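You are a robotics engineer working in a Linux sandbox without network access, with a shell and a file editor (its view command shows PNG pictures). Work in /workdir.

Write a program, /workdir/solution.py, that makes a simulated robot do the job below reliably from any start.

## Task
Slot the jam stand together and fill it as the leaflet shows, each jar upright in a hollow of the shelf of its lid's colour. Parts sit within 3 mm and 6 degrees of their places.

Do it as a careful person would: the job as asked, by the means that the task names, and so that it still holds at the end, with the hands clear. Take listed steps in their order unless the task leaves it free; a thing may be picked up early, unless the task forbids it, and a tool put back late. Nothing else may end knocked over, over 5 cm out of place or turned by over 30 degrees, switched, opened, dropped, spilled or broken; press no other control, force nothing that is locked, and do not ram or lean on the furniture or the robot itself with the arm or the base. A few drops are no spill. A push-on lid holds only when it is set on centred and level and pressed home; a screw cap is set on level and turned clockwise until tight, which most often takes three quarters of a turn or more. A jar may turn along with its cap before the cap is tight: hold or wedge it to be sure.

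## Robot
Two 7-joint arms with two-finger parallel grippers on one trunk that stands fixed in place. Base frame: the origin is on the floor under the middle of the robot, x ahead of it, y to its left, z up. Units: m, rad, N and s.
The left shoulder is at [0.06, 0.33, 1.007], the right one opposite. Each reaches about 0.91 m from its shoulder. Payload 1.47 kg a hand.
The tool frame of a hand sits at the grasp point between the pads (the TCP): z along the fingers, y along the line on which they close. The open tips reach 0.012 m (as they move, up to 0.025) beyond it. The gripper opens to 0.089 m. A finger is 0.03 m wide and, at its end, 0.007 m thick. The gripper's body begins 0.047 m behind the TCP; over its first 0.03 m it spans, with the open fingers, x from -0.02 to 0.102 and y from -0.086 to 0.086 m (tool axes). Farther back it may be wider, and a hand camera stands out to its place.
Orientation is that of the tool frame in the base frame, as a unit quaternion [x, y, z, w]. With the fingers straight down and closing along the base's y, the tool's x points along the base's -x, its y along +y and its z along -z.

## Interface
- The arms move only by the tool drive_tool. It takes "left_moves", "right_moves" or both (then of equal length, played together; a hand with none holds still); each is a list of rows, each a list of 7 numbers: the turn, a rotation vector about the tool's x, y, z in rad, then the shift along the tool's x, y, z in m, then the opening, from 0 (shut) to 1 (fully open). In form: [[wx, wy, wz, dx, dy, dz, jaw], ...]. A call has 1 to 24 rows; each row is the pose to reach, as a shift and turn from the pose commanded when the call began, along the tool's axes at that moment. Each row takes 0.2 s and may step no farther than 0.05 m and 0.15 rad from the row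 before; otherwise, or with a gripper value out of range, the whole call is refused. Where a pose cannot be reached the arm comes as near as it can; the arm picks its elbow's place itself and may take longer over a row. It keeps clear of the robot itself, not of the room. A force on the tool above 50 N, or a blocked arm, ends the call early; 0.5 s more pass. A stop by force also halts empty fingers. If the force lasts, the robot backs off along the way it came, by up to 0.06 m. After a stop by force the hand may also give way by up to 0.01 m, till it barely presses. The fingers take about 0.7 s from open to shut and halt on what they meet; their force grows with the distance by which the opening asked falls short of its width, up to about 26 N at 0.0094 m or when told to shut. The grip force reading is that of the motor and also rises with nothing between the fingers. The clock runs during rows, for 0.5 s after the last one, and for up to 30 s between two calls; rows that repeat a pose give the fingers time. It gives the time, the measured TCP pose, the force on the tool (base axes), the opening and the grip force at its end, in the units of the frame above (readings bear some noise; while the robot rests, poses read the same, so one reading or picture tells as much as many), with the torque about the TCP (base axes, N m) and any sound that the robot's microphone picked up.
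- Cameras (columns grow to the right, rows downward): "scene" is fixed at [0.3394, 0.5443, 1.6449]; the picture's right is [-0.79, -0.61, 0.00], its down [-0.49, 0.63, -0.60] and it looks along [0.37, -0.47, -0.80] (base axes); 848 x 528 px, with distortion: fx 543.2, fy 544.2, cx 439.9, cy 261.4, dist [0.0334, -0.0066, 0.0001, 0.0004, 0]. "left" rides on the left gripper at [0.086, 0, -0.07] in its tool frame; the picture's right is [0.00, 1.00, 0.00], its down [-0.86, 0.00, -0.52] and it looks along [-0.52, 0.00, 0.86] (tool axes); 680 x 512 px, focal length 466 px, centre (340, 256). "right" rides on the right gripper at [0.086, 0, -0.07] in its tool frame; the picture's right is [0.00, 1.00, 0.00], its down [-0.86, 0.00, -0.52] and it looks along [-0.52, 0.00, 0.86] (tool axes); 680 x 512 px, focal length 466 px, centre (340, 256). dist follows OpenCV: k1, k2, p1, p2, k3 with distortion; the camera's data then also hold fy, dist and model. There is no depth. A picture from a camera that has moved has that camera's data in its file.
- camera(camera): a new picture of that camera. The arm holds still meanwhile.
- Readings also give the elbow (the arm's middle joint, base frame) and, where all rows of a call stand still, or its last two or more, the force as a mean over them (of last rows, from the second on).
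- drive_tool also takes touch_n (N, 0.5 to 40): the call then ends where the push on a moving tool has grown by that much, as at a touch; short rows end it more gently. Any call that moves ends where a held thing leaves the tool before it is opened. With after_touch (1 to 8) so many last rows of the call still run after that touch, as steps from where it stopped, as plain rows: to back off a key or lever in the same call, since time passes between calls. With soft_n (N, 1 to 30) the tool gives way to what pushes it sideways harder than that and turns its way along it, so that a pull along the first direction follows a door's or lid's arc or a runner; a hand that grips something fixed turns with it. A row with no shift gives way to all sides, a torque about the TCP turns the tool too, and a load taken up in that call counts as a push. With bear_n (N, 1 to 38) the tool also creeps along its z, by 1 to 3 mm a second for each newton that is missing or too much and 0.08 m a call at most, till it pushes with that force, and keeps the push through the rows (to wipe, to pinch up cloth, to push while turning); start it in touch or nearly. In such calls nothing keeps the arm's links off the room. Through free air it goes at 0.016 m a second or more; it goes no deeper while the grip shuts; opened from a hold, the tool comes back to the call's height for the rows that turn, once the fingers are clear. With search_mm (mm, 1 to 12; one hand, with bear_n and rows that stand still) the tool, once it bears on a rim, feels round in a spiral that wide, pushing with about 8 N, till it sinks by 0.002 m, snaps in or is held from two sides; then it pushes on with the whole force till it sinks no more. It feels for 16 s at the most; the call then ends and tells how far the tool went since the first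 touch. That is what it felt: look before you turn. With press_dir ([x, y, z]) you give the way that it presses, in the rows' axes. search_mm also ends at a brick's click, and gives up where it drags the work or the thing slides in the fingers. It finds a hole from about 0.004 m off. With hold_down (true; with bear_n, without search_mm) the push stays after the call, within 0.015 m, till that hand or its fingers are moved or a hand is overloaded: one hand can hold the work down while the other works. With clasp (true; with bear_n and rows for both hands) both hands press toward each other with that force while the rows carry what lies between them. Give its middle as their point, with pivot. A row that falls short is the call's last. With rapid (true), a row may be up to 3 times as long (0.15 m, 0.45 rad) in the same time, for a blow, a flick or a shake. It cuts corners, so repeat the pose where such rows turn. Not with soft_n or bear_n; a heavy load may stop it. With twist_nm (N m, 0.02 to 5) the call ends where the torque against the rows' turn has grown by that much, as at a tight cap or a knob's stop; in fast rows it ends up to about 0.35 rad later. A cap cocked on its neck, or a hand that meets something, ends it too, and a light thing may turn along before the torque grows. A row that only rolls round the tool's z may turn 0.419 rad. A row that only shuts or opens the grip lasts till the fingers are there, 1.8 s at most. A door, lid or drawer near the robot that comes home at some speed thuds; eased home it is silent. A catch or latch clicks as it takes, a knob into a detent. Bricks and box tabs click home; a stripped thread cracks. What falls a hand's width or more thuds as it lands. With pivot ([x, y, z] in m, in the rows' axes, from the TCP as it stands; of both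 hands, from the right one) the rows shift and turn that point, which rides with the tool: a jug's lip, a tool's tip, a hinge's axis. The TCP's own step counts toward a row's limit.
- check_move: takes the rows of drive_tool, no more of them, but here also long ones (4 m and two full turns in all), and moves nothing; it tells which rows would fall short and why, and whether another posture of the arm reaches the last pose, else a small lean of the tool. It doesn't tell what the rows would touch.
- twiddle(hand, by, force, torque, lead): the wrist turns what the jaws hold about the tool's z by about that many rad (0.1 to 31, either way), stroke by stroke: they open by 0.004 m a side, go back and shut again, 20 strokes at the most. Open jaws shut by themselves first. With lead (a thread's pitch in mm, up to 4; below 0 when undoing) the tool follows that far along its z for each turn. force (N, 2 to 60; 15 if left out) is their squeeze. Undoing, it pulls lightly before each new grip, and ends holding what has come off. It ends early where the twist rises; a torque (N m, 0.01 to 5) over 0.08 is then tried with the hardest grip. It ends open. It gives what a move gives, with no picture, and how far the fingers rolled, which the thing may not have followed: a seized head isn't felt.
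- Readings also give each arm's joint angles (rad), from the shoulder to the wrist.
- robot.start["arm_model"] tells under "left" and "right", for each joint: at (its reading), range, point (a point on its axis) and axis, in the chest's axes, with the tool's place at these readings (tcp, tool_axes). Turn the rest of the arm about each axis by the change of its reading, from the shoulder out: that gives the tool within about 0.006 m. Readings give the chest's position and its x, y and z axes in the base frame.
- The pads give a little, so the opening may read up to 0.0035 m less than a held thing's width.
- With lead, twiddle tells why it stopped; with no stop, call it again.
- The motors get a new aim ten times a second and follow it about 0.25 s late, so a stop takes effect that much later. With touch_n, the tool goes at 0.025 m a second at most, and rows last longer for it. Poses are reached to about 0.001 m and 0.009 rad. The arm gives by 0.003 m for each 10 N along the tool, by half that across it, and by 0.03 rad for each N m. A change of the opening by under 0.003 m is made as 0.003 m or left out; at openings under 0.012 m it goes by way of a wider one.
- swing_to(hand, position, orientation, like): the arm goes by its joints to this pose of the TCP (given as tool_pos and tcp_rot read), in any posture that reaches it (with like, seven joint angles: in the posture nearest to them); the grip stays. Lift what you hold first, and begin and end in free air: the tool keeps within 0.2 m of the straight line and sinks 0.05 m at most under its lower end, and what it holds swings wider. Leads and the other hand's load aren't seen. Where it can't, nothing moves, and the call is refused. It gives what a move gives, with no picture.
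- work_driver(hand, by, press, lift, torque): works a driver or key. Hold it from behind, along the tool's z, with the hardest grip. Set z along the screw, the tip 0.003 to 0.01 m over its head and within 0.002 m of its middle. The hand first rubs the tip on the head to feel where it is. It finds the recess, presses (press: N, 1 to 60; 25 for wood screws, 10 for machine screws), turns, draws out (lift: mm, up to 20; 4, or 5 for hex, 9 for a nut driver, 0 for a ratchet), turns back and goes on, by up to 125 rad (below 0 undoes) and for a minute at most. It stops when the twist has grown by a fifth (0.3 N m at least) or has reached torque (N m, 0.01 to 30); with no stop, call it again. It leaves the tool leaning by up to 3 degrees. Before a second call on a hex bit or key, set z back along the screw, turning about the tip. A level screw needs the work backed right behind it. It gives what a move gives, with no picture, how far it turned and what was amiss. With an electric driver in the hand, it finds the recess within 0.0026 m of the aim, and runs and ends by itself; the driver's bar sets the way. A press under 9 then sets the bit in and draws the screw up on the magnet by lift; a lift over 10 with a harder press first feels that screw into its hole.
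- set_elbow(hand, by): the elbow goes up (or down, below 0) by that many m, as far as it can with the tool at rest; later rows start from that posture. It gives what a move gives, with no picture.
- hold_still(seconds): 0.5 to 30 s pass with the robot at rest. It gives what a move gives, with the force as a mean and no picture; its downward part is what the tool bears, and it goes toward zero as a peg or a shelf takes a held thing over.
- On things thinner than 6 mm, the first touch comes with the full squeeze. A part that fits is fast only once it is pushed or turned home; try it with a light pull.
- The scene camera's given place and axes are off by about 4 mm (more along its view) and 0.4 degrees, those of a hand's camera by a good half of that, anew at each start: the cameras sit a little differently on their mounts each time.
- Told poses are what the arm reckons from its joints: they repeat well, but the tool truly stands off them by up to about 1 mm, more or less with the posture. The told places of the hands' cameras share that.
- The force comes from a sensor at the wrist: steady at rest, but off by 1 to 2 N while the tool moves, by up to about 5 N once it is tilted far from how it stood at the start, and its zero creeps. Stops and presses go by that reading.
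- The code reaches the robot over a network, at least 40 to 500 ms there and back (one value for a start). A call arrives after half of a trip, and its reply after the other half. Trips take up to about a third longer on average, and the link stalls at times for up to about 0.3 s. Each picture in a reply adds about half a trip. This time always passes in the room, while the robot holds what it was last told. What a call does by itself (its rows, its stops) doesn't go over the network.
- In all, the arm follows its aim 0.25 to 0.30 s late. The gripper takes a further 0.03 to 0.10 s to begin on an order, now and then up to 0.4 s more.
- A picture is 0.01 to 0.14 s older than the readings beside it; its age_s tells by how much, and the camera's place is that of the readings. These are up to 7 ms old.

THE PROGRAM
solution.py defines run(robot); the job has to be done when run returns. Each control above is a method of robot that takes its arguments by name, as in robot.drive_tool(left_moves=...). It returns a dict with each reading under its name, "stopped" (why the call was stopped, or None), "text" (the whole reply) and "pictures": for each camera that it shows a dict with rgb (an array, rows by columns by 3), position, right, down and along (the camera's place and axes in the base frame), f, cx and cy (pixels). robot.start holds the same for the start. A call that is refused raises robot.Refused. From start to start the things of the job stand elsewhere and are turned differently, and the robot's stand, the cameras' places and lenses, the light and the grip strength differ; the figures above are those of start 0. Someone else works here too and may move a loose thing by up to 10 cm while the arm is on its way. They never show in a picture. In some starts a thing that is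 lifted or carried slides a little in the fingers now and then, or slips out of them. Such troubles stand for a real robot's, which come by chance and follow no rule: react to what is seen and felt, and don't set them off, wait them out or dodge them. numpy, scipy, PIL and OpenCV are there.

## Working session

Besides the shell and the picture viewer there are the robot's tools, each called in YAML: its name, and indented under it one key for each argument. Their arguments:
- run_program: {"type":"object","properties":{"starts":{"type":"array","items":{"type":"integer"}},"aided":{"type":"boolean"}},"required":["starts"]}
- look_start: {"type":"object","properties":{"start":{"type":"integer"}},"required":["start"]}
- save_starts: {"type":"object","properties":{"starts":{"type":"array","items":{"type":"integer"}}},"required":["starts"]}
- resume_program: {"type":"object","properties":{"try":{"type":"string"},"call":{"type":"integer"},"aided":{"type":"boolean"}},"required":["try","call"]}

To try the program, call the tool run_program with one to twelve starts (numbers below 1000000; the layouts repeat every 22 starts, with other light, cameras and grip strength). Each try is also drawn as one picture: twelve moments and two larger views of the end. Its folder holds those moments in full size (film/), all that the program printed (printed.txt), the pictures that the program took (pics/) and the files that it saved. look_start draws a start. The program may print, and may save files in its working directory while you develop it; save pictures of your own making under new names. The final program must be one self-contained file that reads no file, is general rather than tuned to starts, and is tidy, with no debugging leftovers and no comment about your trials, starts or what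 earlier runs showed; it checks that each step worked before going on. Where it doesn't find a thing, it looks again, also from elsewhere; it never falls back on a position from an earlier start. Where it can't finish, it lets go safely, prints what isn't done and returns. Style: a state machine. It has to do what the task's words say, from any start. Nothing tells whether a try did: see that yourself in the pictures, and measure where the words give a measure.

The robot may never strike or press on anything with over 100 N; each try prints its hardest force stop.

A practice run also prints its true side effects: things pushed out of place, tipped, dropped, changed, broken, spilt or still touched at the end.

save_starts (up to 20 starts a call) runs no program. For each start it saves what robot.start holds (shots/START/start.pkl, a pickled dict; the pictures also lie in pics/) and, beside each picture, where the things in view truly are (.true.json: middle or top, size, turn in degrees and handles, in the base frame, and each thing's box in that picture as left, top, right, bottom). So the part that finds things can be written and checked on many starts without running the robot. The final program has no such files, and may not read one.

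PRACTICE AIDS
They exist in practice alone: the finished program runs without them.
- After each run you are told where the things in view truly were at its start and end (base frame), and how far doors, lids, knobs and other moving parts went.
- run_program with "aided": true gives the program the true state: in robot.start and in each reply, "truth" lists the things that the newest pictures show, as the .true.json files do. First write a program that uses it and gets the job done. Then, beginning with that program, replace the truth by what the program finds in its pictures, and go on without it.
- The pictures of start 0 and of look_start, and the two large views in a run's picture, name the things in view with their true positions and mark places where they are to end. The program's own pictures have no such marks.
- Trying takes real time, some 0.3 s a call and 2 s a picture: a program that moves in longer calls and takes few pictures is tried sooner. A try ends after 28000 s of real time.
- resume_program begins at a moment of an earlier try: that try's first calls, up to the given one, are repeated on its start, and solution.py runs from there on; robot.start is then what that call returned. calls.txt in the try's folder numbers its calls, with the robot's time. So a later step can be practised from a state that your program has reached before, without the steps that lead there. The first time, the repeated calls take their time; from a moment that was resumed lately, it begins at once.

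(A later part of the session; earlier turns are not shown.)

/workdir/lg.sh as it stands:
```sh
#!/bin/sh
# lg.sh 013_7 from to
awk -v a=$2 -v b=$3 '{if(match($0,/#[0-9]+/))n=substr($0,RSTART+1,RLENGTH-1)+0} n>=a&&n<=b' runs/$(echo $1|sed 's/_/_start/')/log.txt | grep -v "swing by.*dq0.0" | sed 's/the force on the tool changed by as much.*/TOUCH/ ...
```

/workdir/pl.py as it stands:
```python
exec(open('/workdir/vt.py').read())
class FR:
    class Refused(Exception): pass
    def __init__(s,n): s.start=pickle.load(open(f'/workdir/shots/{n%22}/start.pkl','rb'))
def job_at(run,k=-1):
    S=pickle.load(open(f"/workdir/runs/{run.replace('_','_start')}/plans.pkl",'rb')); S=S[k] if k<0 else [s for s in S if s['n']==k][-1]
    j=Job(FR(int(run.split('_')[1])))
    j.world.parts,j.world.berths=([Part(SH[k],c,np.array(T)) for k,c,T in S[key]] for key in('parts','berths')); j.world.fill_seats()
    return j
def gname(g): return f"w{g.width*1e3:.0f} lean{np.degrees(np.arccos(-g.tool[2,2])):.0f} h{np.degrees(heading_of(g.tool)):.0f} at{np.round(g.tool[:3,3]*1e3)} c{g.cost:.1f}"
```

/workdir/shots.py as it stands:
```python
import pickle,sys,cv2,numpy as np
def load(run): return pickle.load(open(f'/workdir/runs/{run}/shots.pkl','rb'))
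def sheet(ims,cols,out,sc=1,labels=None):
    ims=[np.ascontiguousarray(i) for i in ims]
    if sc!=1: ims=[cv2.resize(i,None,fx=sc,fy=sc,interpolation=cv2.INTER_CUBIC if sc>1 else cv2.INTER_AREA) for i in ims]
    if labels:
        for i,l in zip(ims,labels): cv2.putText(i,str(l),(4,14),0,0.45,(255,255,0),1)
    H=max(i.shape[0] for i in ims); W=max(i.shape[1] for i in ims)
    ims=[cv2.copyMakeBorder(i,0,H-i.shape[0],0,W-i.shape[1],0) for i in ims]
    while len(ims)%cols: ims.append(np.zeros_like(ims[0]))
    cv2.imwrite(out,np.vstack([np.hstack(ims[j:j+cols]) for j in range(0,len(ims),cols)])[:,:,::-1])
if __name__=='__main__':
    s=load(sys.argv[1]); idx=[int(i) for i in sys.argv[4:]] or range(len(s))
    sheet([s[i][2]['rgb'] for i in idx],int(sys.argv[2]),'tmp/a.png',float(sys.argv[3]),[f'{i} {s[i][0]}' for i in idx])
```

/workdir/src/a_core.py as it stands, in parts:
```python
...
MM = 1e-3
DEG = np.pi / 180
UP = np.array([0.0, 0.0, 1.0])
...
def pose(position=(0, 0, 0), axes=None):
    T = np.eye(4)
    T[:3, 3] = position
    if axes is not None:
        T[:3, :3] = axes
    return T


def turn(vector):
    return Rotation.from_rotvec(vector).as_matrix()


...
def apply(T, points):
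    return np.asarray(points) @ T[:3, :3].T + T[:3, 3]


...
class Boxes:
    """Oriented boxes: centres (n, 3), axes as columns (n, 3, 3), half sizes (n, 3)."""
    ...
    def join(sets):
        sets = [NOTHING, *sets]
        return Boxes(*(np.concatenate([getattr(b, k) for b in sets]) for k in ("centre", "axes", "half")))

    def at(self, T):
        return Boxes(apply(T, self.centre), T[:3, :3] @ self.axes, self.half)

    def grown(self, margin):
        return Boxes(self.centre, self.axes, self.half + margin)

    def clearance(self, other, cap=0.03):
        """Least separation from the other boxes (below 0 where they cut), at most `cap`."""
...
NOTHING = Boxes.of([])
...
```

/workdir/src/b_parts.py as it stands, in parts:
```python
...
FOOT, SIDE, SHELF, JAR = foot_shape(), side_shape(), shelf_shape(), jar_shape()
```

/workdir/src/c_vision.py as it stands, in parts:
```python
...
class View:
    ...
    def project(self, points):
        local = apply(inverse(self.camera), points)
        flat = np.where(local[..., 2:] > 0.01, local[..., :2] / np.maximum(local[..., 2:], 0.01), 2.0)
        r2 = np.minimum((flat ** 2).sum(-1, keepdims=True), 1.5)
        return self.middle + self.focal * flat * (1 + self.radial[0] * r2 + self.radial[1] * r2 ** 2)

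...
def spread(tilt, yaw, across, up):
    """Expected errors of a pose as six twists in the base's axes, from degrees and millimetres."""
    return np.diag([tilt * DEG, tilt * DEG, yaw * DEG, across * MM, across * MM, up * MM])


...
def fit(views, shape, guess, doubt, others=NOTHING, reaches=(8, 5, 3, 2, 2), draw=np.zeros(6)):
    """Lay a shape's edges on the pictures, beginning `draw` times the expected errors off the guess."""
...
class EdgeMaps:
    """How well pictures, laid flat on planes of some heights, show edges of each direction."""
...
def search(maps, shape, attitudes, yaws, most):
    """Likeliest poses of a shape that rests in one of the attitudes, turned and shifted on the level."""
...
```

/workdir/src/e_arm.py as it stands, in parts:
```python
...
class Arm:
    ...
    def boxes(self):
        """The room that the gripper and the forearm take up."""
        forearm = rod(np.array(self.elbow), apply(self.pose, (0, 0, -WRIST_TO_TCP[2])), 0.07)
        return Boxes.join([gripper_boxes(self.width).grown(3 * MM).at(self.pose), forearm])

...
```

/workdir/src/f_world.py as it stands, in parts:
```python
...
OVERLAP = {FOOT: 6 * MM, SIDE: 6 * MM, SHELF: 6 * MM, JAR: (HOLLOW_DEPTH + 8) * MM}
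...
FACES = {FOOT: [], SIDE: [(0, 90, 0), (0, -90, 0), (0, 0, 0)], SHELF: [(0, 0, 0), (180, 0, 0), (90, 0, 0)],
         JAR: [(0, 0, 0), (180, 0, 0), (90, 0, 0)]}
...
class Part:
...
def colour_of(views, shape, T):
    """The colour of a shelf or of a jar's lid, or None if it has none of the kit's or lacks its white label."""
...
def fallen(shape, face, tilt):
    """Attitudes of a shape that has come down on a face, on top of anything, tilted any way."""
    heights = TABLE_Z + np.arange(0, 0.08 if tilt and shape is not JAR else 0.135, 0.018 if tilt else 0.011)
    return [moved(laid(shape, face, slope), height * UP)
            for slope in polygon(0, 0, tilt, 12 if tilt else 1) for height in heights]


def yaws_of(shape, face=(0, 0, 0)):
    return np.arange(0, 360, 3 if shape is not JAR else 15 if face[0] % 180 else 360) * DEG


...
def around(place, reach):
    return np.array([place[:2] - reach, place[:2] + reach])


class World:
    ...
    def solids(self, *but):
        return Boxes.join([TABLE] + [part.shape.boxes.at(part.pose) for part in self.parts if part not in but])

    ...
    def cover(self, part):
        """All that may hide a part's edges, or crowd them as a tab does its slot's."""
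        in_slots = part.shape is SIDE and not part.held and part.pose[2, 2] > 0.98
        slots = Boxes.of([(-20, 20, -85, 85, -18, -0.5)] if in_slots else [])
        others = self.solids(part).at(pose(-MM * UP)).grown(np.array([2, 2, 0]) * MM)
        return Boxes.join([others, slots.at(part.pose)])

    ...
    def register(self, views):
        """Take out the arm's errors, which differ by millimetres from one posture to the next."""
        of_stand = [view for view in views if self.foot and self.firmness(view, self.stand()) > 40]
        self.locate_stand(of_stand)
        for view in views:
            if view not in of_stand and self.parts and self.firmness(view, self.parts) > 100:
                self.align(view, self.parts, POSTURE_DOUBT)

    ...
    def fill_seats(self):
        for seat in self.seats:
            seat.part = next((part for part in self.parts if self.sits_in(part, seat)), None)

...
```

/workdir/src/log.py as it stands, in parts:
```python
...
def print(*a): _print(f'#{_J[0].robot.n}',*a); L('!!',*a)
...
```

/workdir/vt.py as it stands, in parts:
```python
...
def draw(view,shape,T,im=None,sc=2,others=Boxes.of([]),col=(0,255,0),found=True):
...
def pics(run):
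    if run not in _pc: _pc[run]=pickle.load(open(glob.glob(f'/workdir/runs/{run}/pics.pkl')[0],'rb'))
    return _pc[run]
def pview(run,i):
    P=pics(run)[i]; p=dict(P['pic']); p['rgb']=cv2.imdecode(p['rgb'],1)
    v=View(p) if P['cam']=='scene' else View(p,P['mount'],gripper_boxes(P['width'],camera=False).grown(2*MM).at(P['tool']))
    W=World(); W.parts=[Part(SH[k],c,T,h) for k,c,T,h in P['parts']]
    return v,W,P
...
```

```bash
cd /workdir && cat vt.py; cat > tmp/j175.py <<'P'
exec(open('/workdir/pl.py').read())
import itertools
R='048_start175'
vs=[pview(R,i)[0] for i in (111,112,113)]; v,W,m=pview(R,113)
W.fill_seats(); W.register(vs)
P=pickle.load(open(f'runs/{R}/pics.pkl','rb'))
t=[t for t in P[111]['truth'] if t['name']=='purple jam jar' and t['tilt']>20][0]; print(t)
c=np.array(t['centre']); res=[]
for tilt in (t['tilt'],):
  for az in range(0,360,20):
    Rm=turn(az*DEG*UP)@turn((0,tilt*DEG,0)); T=pose(c+Rm[:,2]*.021,Rm)
    f=fit(vs,JAR,T,spread(5,3,4,8),W.cover(Part(JAR,None,T)),(12,12,8,8,6,4,3,2)); res.append(f)
    print(tilt,az,'%.2f %d %.0f'%(f.support,f.count,f.proof),apply(f.pose,(0,0,-.021))*1e3,f.pose[:3,2],colour_of(vs,JAR,f.pose),JAR.boxes.at(f.pose).clearance(W.solids())*1e3)
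f=max(res,key=lambda f:f.proof); pickle.dump(f.pose,open('tmp/T175.pkl','wb'))
ims=[]
for v in vs:
    im=draw(v,JAR,f.pose,None,4,W.cover(Part(JAR,None,f.pose))); x,y=(v.project(c)*4).astype(int); ims.append(im[max(y-280,0):y+280,max(x-280,0):x+280])
sheet(ims,3,'tmp/a.png',1,['']*3)
P
python3 tmp/j175.py
```

```text
import sys,pickle,time
sys.path.insert(0,'/workdir')
import glob
for f in sorted(glob.glob('/workdir/src/[a-z]_*.py')): exec(open(f).read())
from shots import load,sheet
np.set_printoptions(precision=2,suppress=True,linewidth=170)
LAY=pickle.load(open('/workdir/layouts.pkl','rb'))
N10=(0,1,2,5,8,9,11,14,15,17,18,20)
def tpose(t):
    n=t['name']; c=t['centre']
    if 'foot' in n: return FOOT,level(c[0],c[1],t['foot_top_z'][1],t['yaw']*DEG)
    if 'side' in n: return SIDE,level(c[0],c[1],t['foot_top_z'][0]+0.012,t['yaw']*DEG)
    if 'shelf' in n: return SHELF,level(c[0],c[1],t['foot_top_z'][1],t['yaw']*DEG)
    if 'jam jar' in n: return JAR,level(c[0],c[1],t['foot_top_z'][1],0)
    return None,None
def draw(view,shape,T,im=None,sc=2,others=Boxes.of([]),col=(0,255,0),found=True):
    if im is None: im=cv2.resize(view.rgb.astype(np.uint8),None,fx=sc,fy=sc,interpolation=cv2.INTER_CUBIC)
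    e=visible_edges(view,shape,T,others).at(T)
    if not len(e.point): return im
    p=view.project(e.point); f,n,s=seek_edges(view,e,3)
    for a,b,w in zip(p,f,s):
        ok=np.linalg.norm(a-b)<1.2 and w>0.5
        cv2.circle(im,tuple(np.round(((a+0.5)*sc-0.5)*16).astype(int)),16,col if ok or not found else (255,0,0),-1,cv2.LINE_AA,4)
    return im
MOUNT=pose((0.0852,0,-0.0705),np.array([[0,1,0],[-0.8558,0,-0.5173],[-0.5173,0,0.8558]]).T)
def mkview(sh,mount=np.eye(4),w=0.089):
    v=View(sh[2],mount)
    if 'dist' in sh[2] or sh[0]=='scene': v.hand='scene'; return v
    tool=v.told@inverse(MOUNT)
    v.hand=min(('left','right'),key=lambda h:np.linalg.norm(np.array(sh[1][h+'_tool_pos'])-tool[:3,3]))
    w=sh[1][v.hand+'_gripper_width']; v.tool=pose(sh[1][v.hand+'_tool_pos'],Rotation.from_quat(sh[1][v.hand+'_tcp_rot']).as_matrix())
    b=Boxes.join([pad_boxes(w),hand_boxes(w)]).at(tool)
    b=Boxes(*(np.delete(a,[6,7],0) for a in vars(b).values())); b.half=b.half+0.003; v.screens=b
    return v
class Pt:
    def __init__(s,name,shape,pose): s.name,s.shape,s.pose=name,shape,pose
GROUND=Boxes.of([(0,2e3,-2e3,2e3,700,749)]); RACK=Boxes.of([(0,2e3,-2e3,2e3,700,767.5)])
def parts_of(n): return [Pt(t['name'],*tpose(t)) for k in LAY[n] for t in LAY[n][k] if tpose(t)[0]]
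def oth(parts,p): return Boxes.join([RACK if p.shape is SIDE else GROUND]+[q.shape.boxes.at(q.pose) for q in parts if q is not p])
def calibrated(n):
    s=load(f'010_start{n}'); views=[mkview(x) for x in s]; parts=parts_of(n); mounts={}
    for h in ('left','right'):
        vs=[v for v in views if v.hand==h]
        for it in range(2):
            S=[]
            for v in vs:
                for p in parts:
                    if p.shape in (FOOT,SHELF):
                        f=fit(v,p.shape,p.pose,(.02,.02,.1,.01,.01,.01),oth(parts,p),reaches=(8,5,3,2,2) if it==0 else (4,2,2))
                        if f.support>0.8 and f.count>120: S.append((v,p,f))
            m=calibrate(S)
            for v in vs: v.mount=m
        mounts[h]=m
    return s,views,parts,mounts
def loaded(n):
    M=pickle.load(open('/workdir/tmp/mounts.pkl','rb'))[n]; s=load(f'010_start{n}'); views=[mkview(x) for x in s]
    for v,x in zip(views,s): v.mount=M.get(v.hand,np.eye(4)); v.tag=x[0]
    return views,parts_of(n)
SH={v:k for k,v in KINDS.items()}
_pc={}
def pics(run):
    if run not in _pc: _pc[run]=pickle.load(open(glob.glob(f'/workdir/runs/{run}/pics.pkl')[0],'rb'))
    return _pc[run]
def pview(run,i):
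    P=pics(run)[i]; p=dict(P['pic']); p['rgb']=cv2.imdecode(p['rgb'],1)
    v=View(p) if P['cam']=='scene' else View(p,P['mount'],gripper_boxes(P['width'],camera=False).grown(2*MM).at(P['tool']))
    W=World(); W.parts=[Part(SH[k],c,T,h) for k,c,T,h in P['parts']]
    return v,W,P
def pdraw(run,i,sc=1):
    v,W,P=pview(run,i); im=cv2.resize(v.rgb.astype(np.uint8),None,fx=sc,fy=sc,interpolation=cv2.INTER_CUBIC)
    for k,g,T in P['fits']:
        c=[p for p in W.parts if p.shape is SH[k]]
        if c: im=draw(v,SH[k],T,im,sc,W.model(min(c,key=lambda p:gap(p.pose,g)[0]))[1])
    return im
{'name': 'purple jam jar', 'centre': [0.654, -0.284, 0.776], 'size': [0.038, 0.038, 0.042], 'yaw': -7.0, 'tilt': 47, 'foot_top_z': [0.748, 0.805]}
47 0 0.36 255 -35 [ 658.41 -287.81  771.34] [ 0.82 -0.1   0.56] purple -6.874315995684648
47 20 0.39 251 -27 [ 654.98 -283.41  771.23] [0.51 0.43 0.75] red -8.125215337501713
47 40 0.49 251 -3 [ 653.64 -284.56  776.13] [0.2  0.62 0.76] purple -2.951018286020308
47 60 0.89 234 92 [ 652.61 -283.75  776.74] [0.12 0.71 0.69] purple -4.117892891785435
47 80 0.89 236 93 [ 652.67 -283.77  776.73] [0.11 0.72 0.69] purple -3.0212669412970907
47 100 0.89 234 92 [ 652.84 -283.75  776.62] [0.11 0.72 0.69] purple -4.111368176226232
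47 120 0.89 234 90 [ 652.93 -283.7   776.57] [0.1  0.71 0.69] purple -3.6564110962990086
47 140 0.47 261 -7 [ 651.58 -285.71  776.88] [-0.13  0.48  0.87] None -1.304752119936487
47 160 0.33 279 -46 [ 653.59 -286.55  781.42] [-0.7   0.36  0.62] purple 2.2078917275199506
47 180 0.44 270 -16 [ 657.11 -286.    771.99] [-0.82 -0.19  0.53] None -6.417956841505756
47 200 0.45 269 -14 [ 657.13 -285.83  771.6 ] [-0.82 -0.21  0.54] None -6.504525365959523
47 220 0.45 246 -12 [ 660.36 -285.41  764.28] [-0.69 -0.47  0.55] purple -13.770432422710924
47 240 0.43 262 -19 [ 655.88 -283.09  773.14] [-0.54 -0.69  0.48] purple -12.050715723709999
47 260 0.44 255 -16 [ 652.09 -282.27  774.07] [-0.23 -0.79  0.57] purple -8.513308449290658
47 280 0.42 254 -20 [ 654.15 -282.4   773.25] [-0.13 -0.82  0.56] purple -7.457960866222107
47 300 0.41 276 -26 [ 645.91 -286.01  778.05] [ 0.6  -0.59  0.54] purple -7.521696653536275
47 320 0.46 236 -10 [ 657.66 -284.11  764.63] [ 0.65 -0.56  0.52] purple -12.63368365506598
47 340 0.43 218 -16 [ 661.17 -280.06  757.92] [ 0.68 -0.28  0.68] purple -20.4775711216737
```

View /workdir/tmp/a.png

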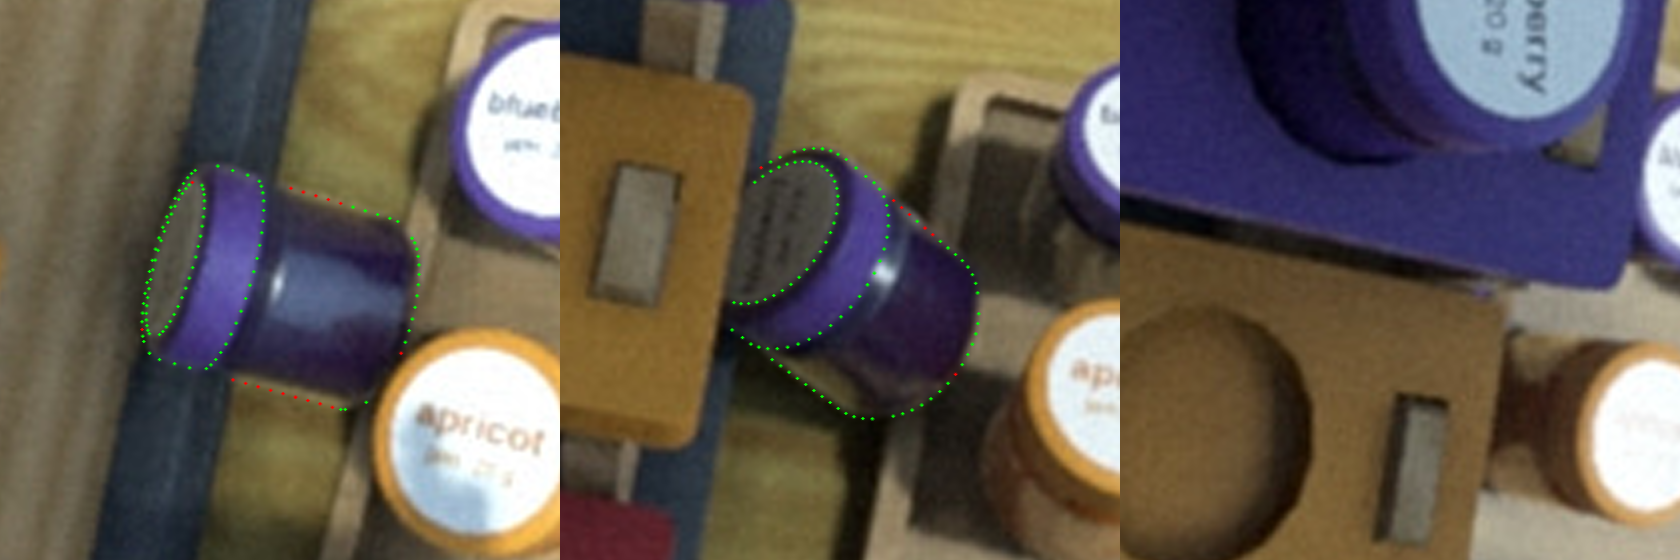

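```bash
cd /workdir && cat > tmp/j175b.py <<'P'
exec(open('/workdir/pl.py').read())
R='048_start175'
T0=pickle.load(open('tmp/T175.pkl','rb')); c=apply(T0,(0,0,-.021))
vs=[pview(R,i)[0] for i in (111,112,113)]; v,W,m=pview(R,113)
W.fill_seats(); W.register(vs)
area=around(np.array([.661,-.262]),.2)
for name,oth in (('none',NOTHING),('solids',Boxes.join([p.shape.boxes.at(p.pose) for p in W.parts]).grown(-2*MM))):
    t0=time.time(); maps=EdgeMaps(vs,area,2*MM,.05,oth)
    for face,tilt in itertools.product(FACES[JAR],np.array([32,45])*DEG):
        g=search(maps,JAR,fallen(JAR,face,tilt),yaws_of(JAR,face),60)
        r=[(k,round(np.linalg.norm(apply(T,(0,0,-.021))-c)*1e3),round(np.degrees(np.arccos(T[:3,2]@T0[:3,2])))) for k,T in enumerate(g) if np.linalg.norm((apply(T,(0,0,-.021))-c)[:2])<.02]
        ins=sum(JAR.boxes.at(T).clearance(W.solids())<-OVERLAP[JAR] for T in g[:16])
        print(name,face,round(tilt/DEG),len(g),r,'inside',ins,'%.0fs'%(time.time()-t0))
P
python3 tmp/j175b.py; sed -n 1,140p src/a_core.py
```

```text
none (0, 0, 0) 32 35 [] inside 13 4s
none (0, 0, 0) 45 26 [] inside 11 5s
none (180, 0, 0) 32 60 [] inside 11 5s
none (180, 0, 0) 45 60 [] inside 10 5s
none (90, 0, 0) 32 60 [] inside 4 6s
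none (90, 0, 0) 45 60 [] inside 9 8s
solids (0, 0, 0) 32 60 [] inside 13 11s
solids (0, 0, 0) 45 58 [(17, 1, 7)] inside 10 12s
solids (180, 0, 0) 32 60 [] inside 14 12s
solids (180, 0, 0) 45 60 [(46, 1, 173)] inside 11 12s
solids (90, 0, 0) 32 60 [] inside 4 13s
solids (90, 0, 0) 45 60 [(54, 1, 6)] inside 4 15s
"""Slots the jam stand together and fills it: sides, then shelves from the top down, then jars by colour.

The hand cameras find and measure the parts by fitting edge models of them. A planner picks the arm and
the grasp for each part, and the state machine `Job` takes it, seats it by feel, checks the result,
trues up the stand, and searches anew for whatever has been moved or has slipped out of the fingers.
"""
import contextlib
import copy
import itertools
from collections import Counter
from dataclasses import dataclass, replace
from enum import Enum, auto

import cv2
import numpy as np
from scipy.spatial.transform import Rotation

MM = 1e-3
DEG = np.pi / 180
UP = np.array([0.0, 0.0, 1.0])


# ---------------------------------------------------------------- poses (4 x 4)

def pose(position=(0, 0, 0), axes=None):
    T = np.eye(4)
    T[:3, 3] = position
    if axes is not None:
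        T[:3, :3] = axes
    return T


def turn(vector):
    return Rotation.from_rotvec(vector).as_matrix()


def level(x, y, z, yaw=0.0):
    return pose((x, y, z), turn((0, 0, yaw)))


def inverse(T):
    return np.linalg.inv(T)


def apply(T, points):
    return np.asarray(points) @ T[:3, :3].T + T[:3, 3]


def moved(T, shift):
    return pose(T[:3, 3] + shift, T[:3, :3])


def twist_of(T):
    """Rotation vector and shift of a pose, as one row of six."""
    return np.r_[Rotation.from_matrix(T[:3, :3]).as_rotvec(), T[:3, 3]]


def from_twist(twist):
    return pose(twist[3:], turn(twist[:3]))


def adjoint(T):
    """Carries a twist from T's own frame into the frame that T is given in."""
    R = T[:3, :3]
    return np.block([[R, 0 * R], [np.cross(T[:3, 3], R.T).T, R]])


def yaw_of(T):
    return np.arctan2(T[1, 0], T[0, 0])


def wrap(angle):
    return (angle + np.pi) % (2 * np.pi) - np.pi


def gap(A, B):
    """Distance and angle between two poses."""
    twist = twist_of(inverse(A) @ B)
    return np.linalg.norm(twist[3:]), np.linalg.norm(twist[:3])


def apart(A, B):
    """How far two poses are apart, with their angle counted at a lever of 0.1 m."""
    return np.dot(gap(A, B), (1, 0.1))


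def blend(A, B, share):
    return A @ from_twist(twist_of(inverse(A) @ B) * share)


def hand_down(heading, lean=0.0):
    """Tool axes with the camera on the side of `heading`, fingers swung that way by `lean`."""
    return turn((0, 0, heading)) @ turn((0, -lean, 0)) @ np.diag([1.0, -1.0, -1.0])


def heading_of(T):
    return np.arctan2(T[0, 1], -T[1, 1])


# ---------------------------------------------------------------- boxes

@dataclass
class Boxes:
    """Oriented boxes: centres (n, 3), axes as columns (n, 3, 3), half sizes (n, 3)."""
    centre: np.ndarray
    axes: np.ndarray
    half: np.ndarray

    @staticmethod
    def of(spans):
        """From rows of x0, x1, y0, y1, z0, z1 in millimetres."""
        s = np.array(spans, float).reshape(-1, 3, 2) * MM
        return Boxes(s.mean(2), np.tile(np.eye(3), (len(s), 1, 1)), abs(s[..., 1] - s[..., 0]) / 2)

    @staticmethod
    def join(sets):
        sets = [NOTHING, *sets]
        return Boxes(*(np.concatenate([getattr(b, k) for b in sets]) for k in ("centre", "axes", "half")))

    def at(self, T):
        return Boxes(apply(T, self.centre), T[:3, :3] @ self.axes, self.half)

    def grown(self, margin):
        return Boxes(self.centre, self.axes, self.half + margin)

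    def clearance(self, other, cap=0.03):
        """Least separation from the other boxes (below 0 where they cut), at most `cap`."""
        reach_a = np.einsum("nij,nj->ni", abs(self.axes), self.half)
        reach_b = np.einsum("nij,nj->ni", abs(other.axes), other.half)
        space = abs(other.centre[None] - self.centre[:, None]) - reach_a[:, None] - reach_b[None]
        i, j = np.nonzero(space.max(2) < cap)
        if not len(i):
            return cap
        A, B = self.axes[i].transpose(0, 2, 1), other.axes[j].transpose(0, 2, 1)
        crossed = np.cross(A[:, :, None], B[:, None]).reshape(-1, 9, 3)
        length = np.linalg.norm(crossed, axis=2, keepdims=True)
        lines = np.concatenate([A, B, np.where(length > 1e-3, crossed / (length + 1e-12), A[:, :1])], 1)
        space = (abs(np.einsum("nki,ni->nk", lines, other.centre[j] - self.centre[i]))
                 - np.einsum("nkj,nj->nk", abs(lines @ self.axes[i]), self.half[i])
                 - np.einsum("nkj,nj->nk", abs(lines @ other.axes[j]), other.half[j]))
```

```bash
cd /workdir && cat ed.py; python3 - <<'P'
import glob,re,numpy as np
rows=[]
for f in sorted(glob.glob('runs/0[234]*/log.txt')):
    if int(f[5:8])<26: continue
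    L=open(f).read().split('\n'); off=None; k=None
    offs=[]
    for i,l in enumerate(L):
        if l.startswith('  off'):
            s=re.findall(r'si\[([^\]]*)\]',l)
            if s: offs.append([float(x.split()[0]) for x in s])
        if '== purple shelf' in l and 'RELAY' not in l and 'PASS' not in l: k=i; break
    if k is None or not offs: continue
    e=next((i for i in range(k,len(L)) if L[i].startswith(('RELEASE','RECOVER'))),None)
    if e is None: continue
    seg=L[k:e]; s=next((i for i,l in enumerate(seg) if l.startswith('SEAT')),None)
    if s is None: continue
    n=sum(' pic ' in l for l in seg[s:]); t5=sum(' T5 ' in l for l in seg[s:])
    rows.append((f[5:-8],offs[-2:],n,t5,L[e][:7],L[k][17:60]))
print(len(rows))
for r in rows:
    if r[2]>1 or r[3]>0: print(r)
P
```

```text
def sub(f,*pairs):
    p=f'/workdir/src/{f}.py'; s=open(p).read()
    for a,b in zip(pairs[::2],pairs[1::2]):
        assert s.count(a)==1,(f,s.count(a),a[:80]); s=s.replace(a,b)
    open(p,'w').write(s)
def between(f,a,b,new):
    p=f'/workdir/src/{f}.py'; s=open(p).read(); assert s.count(a)==1,(f,a,s.count(a)); i=s.index(a); j=s.index(b,i+len(a)) if b else len(s)
    open(p,'w').write(s[:i]+new+s[j:])
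66
('027_start30', [[0.8], [0.4]], 1, 1, 'RELEASE', ' left cost 0.4 lean 0 at[0.0 0.0 12.6] w58 ')
('027_start35', [[1.1], [-0.4]], 1, 1, 'RELEASE', ' left cost 0.5 lean 20 at[-3.3 0.0 16.5] w5')
('032_start74', [[1.2], [0.4]], 2, 2, 'RELEASE', ' left cost 0.4 lean 0 at[0.0 0.0 12.6] w58 ')
('036_start100', [[0.8], [-0.8]], 1, 1, 'RELEASE', ' left cost 0.4 lean 0 at[0.0 0.0 12.6] w58 ')
('036_start84', [[-0.4], [-0.2]], 1, 1, 'RELEASE', ' right cost 0.4 lean 20 at[-3.3 0.0 16.5] w')
('036_start96', [[-1.2], [-0.5]], 2, 2, 'RELEASE', ' left cost 0.4 lean 0 at[0.0 0.0 12.6] w58 ')
('042_start132', [[0.1], [0.1, -1.9]], 1, 1, 'RELEASE', ' left cost 0.6 lean 30 at[-2.5 0.0 17.3] w5')
('048_start162', [[-0.3], [-0.5]], 1, 1, 'RELEASE', ' left cost 0.4 lean 0 at[0.0 0.0 12.6] w58 ')
('048_start164', [[-0.4], [0.4]], 1, 1, 'RELEASE', ' right cost 0.6 lean 30 at[-2.5 0.0 17.3] w')
('048_start166', [[-0.6], [-1.0]], 1, 1, 'RELEASE', ' left cost 0.4 lean 0 at[0.0 0.0 12.6] w58 ')
('048_start175', [[1.2], [-0.6]], 12, 12, 'RECOVER', ' right cost 0.7 lean 42 at[-3.9 0.0 17.2] w')
```

```bash
cd /workdir && ./lg.sh 048_175 112 202 | cut -c1-140 | head -150
```

```text
  #112 t200 r n1  at[701.2 136.1 810.9] err[-0.2 0.3 -0.3] F[-1.4 1.0 -0.3] w58.0  
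CARRY #112 t200
  #114 t208 r n38  at[685.8 -157.2 949.5] err[0.2 -0.4 0.1] F[-2.2 -0.7 -1.0] w58.0  [-0.6 0.8 1.0 1.5 0.1 0.9 -1.4]
  #116 pic 28 right
     fit shelf n174 s0.86 d[-1.4 1.4 -0.7 -0.2 -0.0 0.2]
     fit stand n203 s0.80 d[0.2 -0.2 -1.4 0.3 0.0 -0.1]
     fit side n125 s0.74 d[0.1 -0.1 0.5 -0.0 0.0 -0.0]
     fit side n0 s0.00 d[-0.0 -0.0 0.0 0.0 -0.0 0.0]
SEAT #116 t209
  #117 t212 r n6  at[685.7 -156.9 913.9] home[-4.9 0.4 24.9] F[-2.4 -0.7 -0.6] w58.0  
  #118 t213 r n1 T3 at[685.8 -156.8 906.0] home[-4.8 0.5 17.0] F[-2.4 -0.7 -0.6] w58.0  
  #119 pic 29 right
     fit shelf n174 s0.88 d[-0.8 0.9 -1.0 0.1 -0.1 0.4]
  #120 t214 r n1  at[690.2 -157.8 904.9] home[-0.4 -0.4 16.3] F[-2.2 -0.7 -0.5] w58.0  
  #121 t215 r n2 T3 at[690.8 -157.6 900.3] home[0.2 -0.2 11.7] F[-2.0 -0.8 0.2] w58.0  TOUCH
  #122 t216 r n2 T5 at[690.9 -157.4 900.0] home[0.3 -0.0 11.4] F[-2.0 -1.0 -0.1] w58.0  TOUCH
  #123 t217 r n1  at[690.6 -157.1 905.7] home[0.0 0.3 17.1] F[-2.3 -0.8 -1.8] w58.0  
  #124 t218 r n1 T3 at[688.4 -157.3 906.8] home[-2.2 0.1 18.2] F[-1.7 -0.8 -0.7] w58.0  TOUCH
  #125 pic 30 right
     fit shelf n174 s0.87 d[-2.3 -40.7 2.2 -0.1 -0.1 0.0]
  #126 t219 r n1  at[690.4 -156.6 905.3] home[-0.2 0.0 16.6] F[-2.6 -0.4 -1.9] w58.0  
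  #127 t221 r n2 T3 at[690.9 -156.4 900.5] home[0.3 0.2 11.8] F[-2.1 -0.5 0.4] w58.0  TOUCH
  #128 t222 r n2 T5 at[690.7 -156.6 900.3] home[0.1 0.0 11.6] F[-1.6 -0.6 0.3] w58.0  TOUCH
  #129 t223 r n1  at[689.7 -156.5 905.2] home[-0.9 0.1 16.5] F[-2.1 -0.7 -1.9] w58.0  
  #130 t224 r n1 T3 at[686.5 -156.1 907.4] home[-4.1 0.5 18.7] F[-1.0 -0.5 -0.5] w58.0  TOUCH
  #131 pic 31 right
     fit shelf n174 s0.89 d[-0.3 -34.4 -0.4 -0.5 0.2 -0.1]
  #132 t226 r n1  at[691.8 -155.8 905.0] home[1.0 -0.2 16.2] F[-2.9 -0.7 -1.8] w58.0  
  #133 t227 r n2 T3 at[692.3 -155.9 900.5] home[1.5 -0.3 11.7] F[-2.0 -0.6 0.2] w58.0  TOUCH
  #134 t228 r n2 T5 at[692.3 -155.6 900.3] home[1.5 -0.0 11.5] F[-1.8 -0.9 0.0] w58.0  TOUCH
  #135 t229 r n1  at[691.8 -155.0 905.9] home[1.0 0.6 17.1] F[-2.8 -0.5 -1.6] w58.0  
  #136 t230 r n1 T3 at[688.8 -155.6 906.4] home[-2.0 -0.0 17.6] F[-2.0 -0.8 -1.5] w58.0  TOUCH
  #137 pic 32 right
     fit shelf n163 s0.89 d[2.2 -42.7 -0.9 -0.1 -0.0 0.1]
  #138 t231 r n1  at[690.9 -154.2 905.0] home[0.1 0.5 16.2] F[-2.4 -0.9 -2.0] w58.0  
  #139 t233 r n2 T3 at[691.5 -154.1 900.5] home[0.7 0.6 11.7] F[-1.6 -0.7 0.5] w58.0  TOUCH
  #140 t234 r n2 T5 at[691.2 -154.4 900.4] home[0.4 0.3 11.6] F[-1.8 -1.2 0.4] w58.0  TOUCH
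  #141 t235 r n1  at[690.5 -153.8 905.0] home[-0.3 0.9 16.2] F[-2.3 -0.6 -1.9] w58.0  
  #142 t236 r n1 T3 at[687.6 -155.0 907.1] home[-3.2 -0.3 18.3] F[-1.2 -0.8 -0.1] w58.0  TOUCH
  #143 pic 33 right
     fit shelf n163 s0.89 d[-0.3 -41.3 -3.5 -0.1 0.0 0.2]
  #144 t237 r n1  at[689.8 -154.0 904.2] home[-1.1 0.0 15.5] F[-2.6 -0.5 -1.8] w58.0  
  #145 t238 r n2 T3 at[690.9 -154.2 900.1] home[-0.0 -0.2 11.4] F[-1.9 -0.8 0.2] w58.0  TOUCH
  #146 t240 r n2 T5 at[690.7 -154.4 900.0] home[-0.2 -0.4 11.3] F[-1.4 -1.2 0.4] w58.0  TOUCH
  #147 t241 r n1  at[689.7 -154.1 905.2] home[-1.2 -0.1 16.5] F[-2.9 -0.5 -1.7] w58.0  
  #148 t242 r n1 T3 at[687.4 -154.3 907.1] home[-3.5 -0.3 18.4] F[-0.4 -0.8 -0.1] w58.0  TOUCH
  #149 pic 34 right
     fit shelf n163 s0.90 d[1.3 -36.8 0.5 -0.2 0.1 -0.3]
  #150 t243 r n1  at[690.2 -154.0 904.7] home[-0.9 -0.8 15.7] F[-2.3 -0.9 -2.2] w58.0  
  #151 t245 r n2 T3 at[691.4 -153.6 900.1] home[0.3 -0.4 11.1] F[-1.0 -0.5 0.5] w58.0  TOUCH
  #152 t246 r n2 T5 at[690.9 -154.1 900.0] home[-0.2 -0.9 11.0] F[-1.7 -0.9 0.8] w58.0  TOUCH
  #153 t247 r n1  at[690.3 -154.9 905.4] home[-0.8 -1.7 16.4] F[-2.1 -0.7 -1.6] w58.0  
  #154 t248 r n1 T3 at[686.9 -152.8 907.8] home[-4.2 0.4 18.8] F[-0.5 -0.5 -0.4] w58.0  TOUCH
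  #155 pic 35 right
     fit shelf n160 s0.85 d[2.4 -43.5 0.7 -0.3 -0.0 0.1]
  #156 t250 r n1  at[692.8 -152.9 904.4] home[1.7 -0.7 15.6] F[-3.0 -0.9 -2.0] w58.0  
  #157 t251 r n2 T3 at[692.9 -152.5 900.3] home[1.8 -0.3 11.5] F[-1.6 -0.5 0.2] w58.0  TOUCH
  #158 t252 r n2 T5 at[692.8 -152.2 900.3] home[1.7 0.0 11.5] F[-1.7 -0.7 0.3] w58.0  TOUCH
  #159 t253 r n1  at[692.5 -152.1 904.3] home[1.4 0.1 15.5] F[-2.8 -0.5 -2.6] w58.0  
  #160 t254 r n1 T3 at[687.8 -152.0 907.0] home[-3.3 0.2 18.2] F[-0.7 -0.7 -0.4] w58.0  TOUCH
  #161 pic 36 right
     fit shelf n154 s0.82 d[1.1 -51.8 -3.6 -0.3 0.0 -0.2]
  #162 t256 r n1  at[691.7 -150.3 904.4] home[0.6 0.8 15.5] F[-2.3 -0.8 -2.0] w58.0  
  #163 t257 r n2 T3 at[692.5 -150.2 900.1] home[1.4 0.9 11.2] F[-1.3 -0.8 0.3] w58.0  TOUCH
  #164 t258 r n2 T5 at[692.5 -150.1 899.9] home[1.4 1.0 11.0] F[-1.3 -0.6 0.5] w58.0  TOUCH
  #165 t259 r n1  at[691.7 -149.7 904.7] home[0.6 1.4 15.8] F[-2.5 -0.7 -2.4] w58.0  
  #166 t261 r n1 T3 at[687.1 -151.0 907.0] home[-4.0 0.1 18.1] F[0.0 -0.5 0.3] w58.0  TOUCH
  #167 pic 37 right
     fit shelf n151 s0.86 d[2.0 -49.5 1.3 -0.3 0.0 -0.2]
  #168 t262 r n1  at[690.1 -149.0 903.7] home[-1.1 0.9 14.8] F[-2.8 -0.7 -2.6] w58.0  
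  #169 t263 r n2 T3 at[690.8 -149.0 899.5] home[-0.4 0.9 10.6] F[-0.8 -0.8 0.4] w58.0  TOUCH
  #170 t265 r n2 T5 at[690.9 -148.0 899.5] home[-0.3 1.9 10.6] F[-1.2 -1.1 0.6] w58.0  TOUCH
  #171 t266 r n1  at[689.8 -148.4 904.7] home[-1.4 1.5 15.8] F[-2.7 -0.5 -2.5] w58.0  
  #172 t266 r n1 T3 at[686.6 -149.3 907.2] home[-4.6 0.6 18.3] F[0.3 -0.5 -0.6] w58.0  
  #173 pic 38 right
     fit shelf n151 s0.89 d[1.7 -32.0 0.2 -0.1 0.1 -0.1]
  #174 t268 r n1  at[689.4 -148.8 903.5] home[-1.9 0.5 14.6] F[-2.8 -0.5 -2.3] w58.0  
  #175 t269 r n2 T3 at[690.4 -149.2 899.6] home[-0.9 0.1 10.7] F[-1.1 -0.3 0.4] w58.0  TOUCH
  #176 t270 r n2 T5 at[689.9 -149.9 899.4] home[-1.4 -0.6 10.5] F[0.3 -0.6 0.2] w58.0  TOUCH
  #177 t271 r n1  at[688.9 -149.6 904.7] home[-2.4 -0.3 15.8] F[-3.0 -0.3 -2.4] w58.0  
  #178 t272 r n1 T3 at[686.9 -149.6 906.7] home[-4.4 -0.3 17.8] F[-0.1 -0.4 -1.0] w58.0  
  #179 pic 39 right
     fit shelf n150 s0.90 d[-0.4 -25.5 1.7 -0.0 -0.3 -0.1]
  #180 t273 r n1  at[689.4 -150.6 903.3] home[-1.7 -1.8 14.4] F[-2.8 -0.4 -2.3] w58.0  
  #181 t275 r n2 T3 at[690.3 -150.8 900.1] home[-0.8 -2.0 11.2] F[-0.1 -0.5 -1.0] w58.0  TOUCH
  #182 t276 r n2 T5 at[691.1 -150.2 899.4] home[0.0 -1.4 10.5] F[-0.5 -0.7 0.4] w58.0  TOUCH
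  #183 t277 r n1  at[689.6 -150.2 905.0] home[-1.5 -1.4 16.1] F[-3.1 -0.2 -2.5] w58.0  
  #184 t278 r n1 T3 at[686.7 -148.2 907.4] home[-4.4 0.6 18.5] F[0.5 -0.4 0.1] w58.0  
  #185 pic 40 right
     fit shelf n149 s0.88 d[2.1 -25.0 1.0 -0.2 0.2 0.1]
  #186 t279 r n1  at[692.1 -149.6 904.0] home[0.8 -1.4 15.3] F[-3.2 -0.6 -2.7] w58.0  
  #187 t281 r n2 T3 at[692.8 -149.7 899.9] home[1.5 -1.5 11.2] F[-1.4 -0.3 0.3] w58.0  TOUCH
  #188 t282 r n2 T5 at[692.5 -150.0 899.5] home[1.2 -1.8 10.8] F[-0.9 -0.7 -0.2] w58.0  TOUCH
  #189 t283 r n1  at[692.1 -150.1 904.8] home[0.8 -1.9 16.1] F[-1.6 -0.3 -3.1] w58.0  
!! SEAT: the purple shelf does not go in
RECOVER #189 t283
CARRY #189 t283
  #190 t285 r n7  at[686.7 -147.5 949.7] err[0.4 0.3 1.0] F[0.5 -0.5 0.9] w58.0  
  #192 pic 41 right
     fit shelf n150 s0.13 d[-1.6 4.6 7.6 -0.7 -0.2 -0.3]
     fit shelf n150 s0.13 d[0.1 -17.6 17.1 -1.3 -0.3 0.3]
     fit shelf n189 s0.83 d[41.5 -412.6 11.3 0.2 -0.1 -5.1]
     fit stand n239 s0.53 d[0.1 -0.0 -0.9 -0.5 0.5 -0.0]
!! CARRY: the stand is not where it was
RECOVER #192 t286
CARRY #192 t286
  #193 t290 r n7  at[686.1 -139.5 949.7] err[-0.0 0.2 -0.1] F[0.5 0.6 0.4] w58.0  
  #195 pic 42 right
     fit shelf n192 s0.18 d[3.2 -8.0 -8.2 0.3 0.3 -0.4]
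     fit shelf n195 s0.21 d[14.5 -28.3 -10.9 0.8 0.4 0.4]
     fit shelf n196 s0.20 d[17.5 -32.4 -7.8 1.0 0.4 0.6]
     fit shelf n190 s0.17 d[10.3 23.2 -6.4 -0.5 0.3 1.5]
     fit shelf n221 s0.12 d[-13.8 -23.9 6.3 -0.7 -0.3 -0.3]
     fit shelf n232 s0.16 d[-17.5 11.8 2.5 -0.7 -0.5 -1.1]
     fit shelf n252 s0.15 d[-6.6 21.4 -3.2 0.3 -0.2 -1.0]
     fit shelf n280 s0.15 d[17.7 -34.4 -4.5 0.9 0.5 1.4]
     fit shelf n267 s0.15 d[20.4 11.3 -10.3 2.3 0.6 2.7]
     fit shelf n274 s0.17 d[-3.7 -18.5 -5.8 1.2 -0.0 1.2]
!! CARRY: the purple shelf is not seen in the fingers
RECOVER #195 t291
CARRY #195 t291
  #196 t297 r n5  at[686.1 -139.7 949.8] err[-0.0 0.0 0.0] F[0.3 0.4 0.1] w58.0  
  #198 pic 43 right
     fit shelf n192 s0.17 d[1.9 -7.9 -6.3 0.2 0.3 -0.5]
     fit shelf n192 s0.20 d[4.4 -12.9 0.8 -0.0 0.7 -0.5]
     fit shelf n195 s0.18 d[17.1 -15.8 -0.6 0.4 0.5 -0.2]
     fit shelf n191 s0.20 d[9.9 -0.4 -2.6 -0.1 0.3 2.2]
     fit shelf n226 s0.14 d[-26.6 -17.8 10.4 -1.0 -0.7 -0.7]
     fit shelf n233 s0.14 d[-5.4 -1.7 7.7 -0.6 -0.1 -0.6]
     fit shelf n247 s0.14 d[-17.4 11.3 11.1 1.2 -0.4 1.0]
     fit shelf n278 s0.15 d[14.5 -23.0 -5.6 0.3 0.4 0.3]
     fit shelf n267 s0.15 d[20.4 18.9 -10.2 1.9 0.6 1.7]
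     fit shelf n274 s0.14 d[0.1 -13.9 -0.8 0.8 0.1 0.3]
!! CARRY: the purple shelf is not seen in the fingers
RECOVER #198 t298
CARRY #198 t298
  #199 t305 r n31  at[670.5 -93.8 949.6] err[53.8 -158.0 97.8] F[0.1 0.3 0.2] w48.0  the held thing left the tool; the command [0.2 0.8 0.5 
!! CARRY: the part left the fingers
RECOVER #199 t305
  #200 t306 r n2  at[670.5 -93.7 950.1] err[0.1 -0.1 0.3] F[0.0 0.5 0.1] w48.0  
  #201 t308 r n3  at[661.0 -97.1 1028.6] err[-0.1 0.2 -1.2] F[0.2 0.4 0.1] w48.0  
     forget purple shelf [666.9 -107.0 932.0]
SEEK #201 t308
  #202 t313 r n17  at[601.3 -242.4 990.4] err[-0.3 0.5 0.3] F[-3.0 -0.2 0.4] w88.5  [-0.5 -0.1 0.5 2.3 1.4 0.6 -1.3]
```

```bash
cd /workdir && python3 - <<'P'
import glob,re,numpy as np,collections
st=collections.defaultdict(collections.Counter); ex=[]
for f in sorted(glob.glob('runs/0[234]*/log.txt')):
    if int(f[5:8])<26: continue
    L=open(f).read().split('\n'); cur=None; n=None
    for l in L:
        if l.startswith('  =='): cur=l
        if re.match(r'[A-Z_]+ #',l):
            if n is not None and cur:
                kind='side' if 'side' in cur else 'shelf' if 'shelf' in cur else 'jar'
                key=kind+(' relay' if 'RELAY' in cur else '')
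                st[key][(n,l[:3])]+=1
                if n>2: ex.append((f[5:-8],at,n,l[:3],cur[5:75]))
            n=0 if l.startswith('SEAT') else None; at=l
        elif ' pic ' in l and n is not None: n+=1
for k,v in st.items(): print(k,sorted(v.items()))
for e in ex: print(e)
P
```

```text
side [((1, 'REC'), 16), ((1, 'REL'), 164), ((2, 'REL'), 5), ((3, 'REL'), 4), ((4, 'REL'), 2), ((5, 'REC'), 1), ((5, 'REL'), 4), ((6, 'REL'), 1), ((12, 'REC'), 2)]
shelf [((1, 'REC'), 3), ((1, 'REL'), 209), ((2, 'REL'), 3), ((12, 'REC'), 1)]
jar [((1, 'REL'), 608), ((2, 'REL'), 1), ((12, 'REC'), 1)]
shelf relay [((1, 'REL'), 14)]
jar relay [((1, 'REL'), 12)]
('026_start33', 'SEAT #48 t99', 3, 'REL', 'side left cost 0.7 lean 30 at[-0.0 26.8 74.6] w9 from[654.2 -84.5 768.')
('027_start47', 'SEAT #51 t118', 4, 'REL', 'side right cost 0.7 lean 30 at[-0.0 26.8 74.6] w9 from[560.9 169.2 768')
('027_start47', 'SEAT #95 t176', 3, 'REL', 'side right cost 0.5 lean 15 at[-0.0 3.7 48.2] w9 from[567.2 125.7 768.')
('028_start71', 'SEAT #80 t143', 3, 'REL', 'side left cost 0.5 lean 15 at[-0.0 3.7 48.2] w9 from[708.7 88.0 768.4]')
('036_start86', 'SEAT #75 t146', 3, 'REL', 'side right cost 0.5 lean 15 at[-0.0 3.7 48.2] w9 from[639.6 -32.6 768.')
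('036_start88', 'SEAT #85 t165', 6, 'REL', 'side left cost 1.0 lean 0 at[0.0 8.0 58.8] w9 from[717.1 163.5 768.2] ')
('040_start115', 'SEAT #120 t219', 5, 'REL', 'side left cost 0.5 lean 15 at[-0.0 3.7 48.2] w9 from[709.6 88.7 768.6]')
('040_start118', 'SEAT #93 t184', 5, 'REL', 'side right cost 0.5 lean 15 at[-0.0 3.7 48.2] w9 from[617.2 129.2 768.')
('042_start132', 'SEAT #119 t276', 4, 'REL', 'side left cost 1.0 lean 0 at[0.0 8.0 58.8] w9 from[715.8 163.0 768.5] ')
('048_start154', 'SEAT #67 t150', 12, 'REC', 'side left cost 4.0 lean 30 at[-0.0 -33.2 46.6] w9 from[708.7 118.4 768')
('048_start154', 'SEAT #194 t382', 12, 'REC', 'side left cost 1.0 lean 0 at[0.0 8.0 58.8] w9 from[715.4 162.7 768.2] ')
('048_start166', 'SEAT #56 t119', 5, 'REL', 'side right cost 0.8 lean 30 at[-0.0 26.8 74.6] w9 from[576.9 172.4 768')
('048_start166', 'SEAT #134 t235', 5, 'REL', 'side right cost 0.5 lean 15 at[-0.0 3.7 48.2] w9 from[583.8 126.0 769.')
('048_start166', 'SEAT #186 t301', 5, 'REC', 'side right cost 0.5 lean 15 at[-0.0 3.7 48.2] w9 from[583.6 128.1 769.')
('048_start166', 'SEAT #702 t1422', 12, 'REC', 'red jar right cost 3.9 lean 60 at[-15.5 -0.0 2.9] w38 from[652.8 -327.')
('048_start175', 'SEAT #116 t209', 12, 'REC', 'purple shelf right cost 0.7 lean 42 at[-3.9 0.0 17.2] w58 from[706.4 1')
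```

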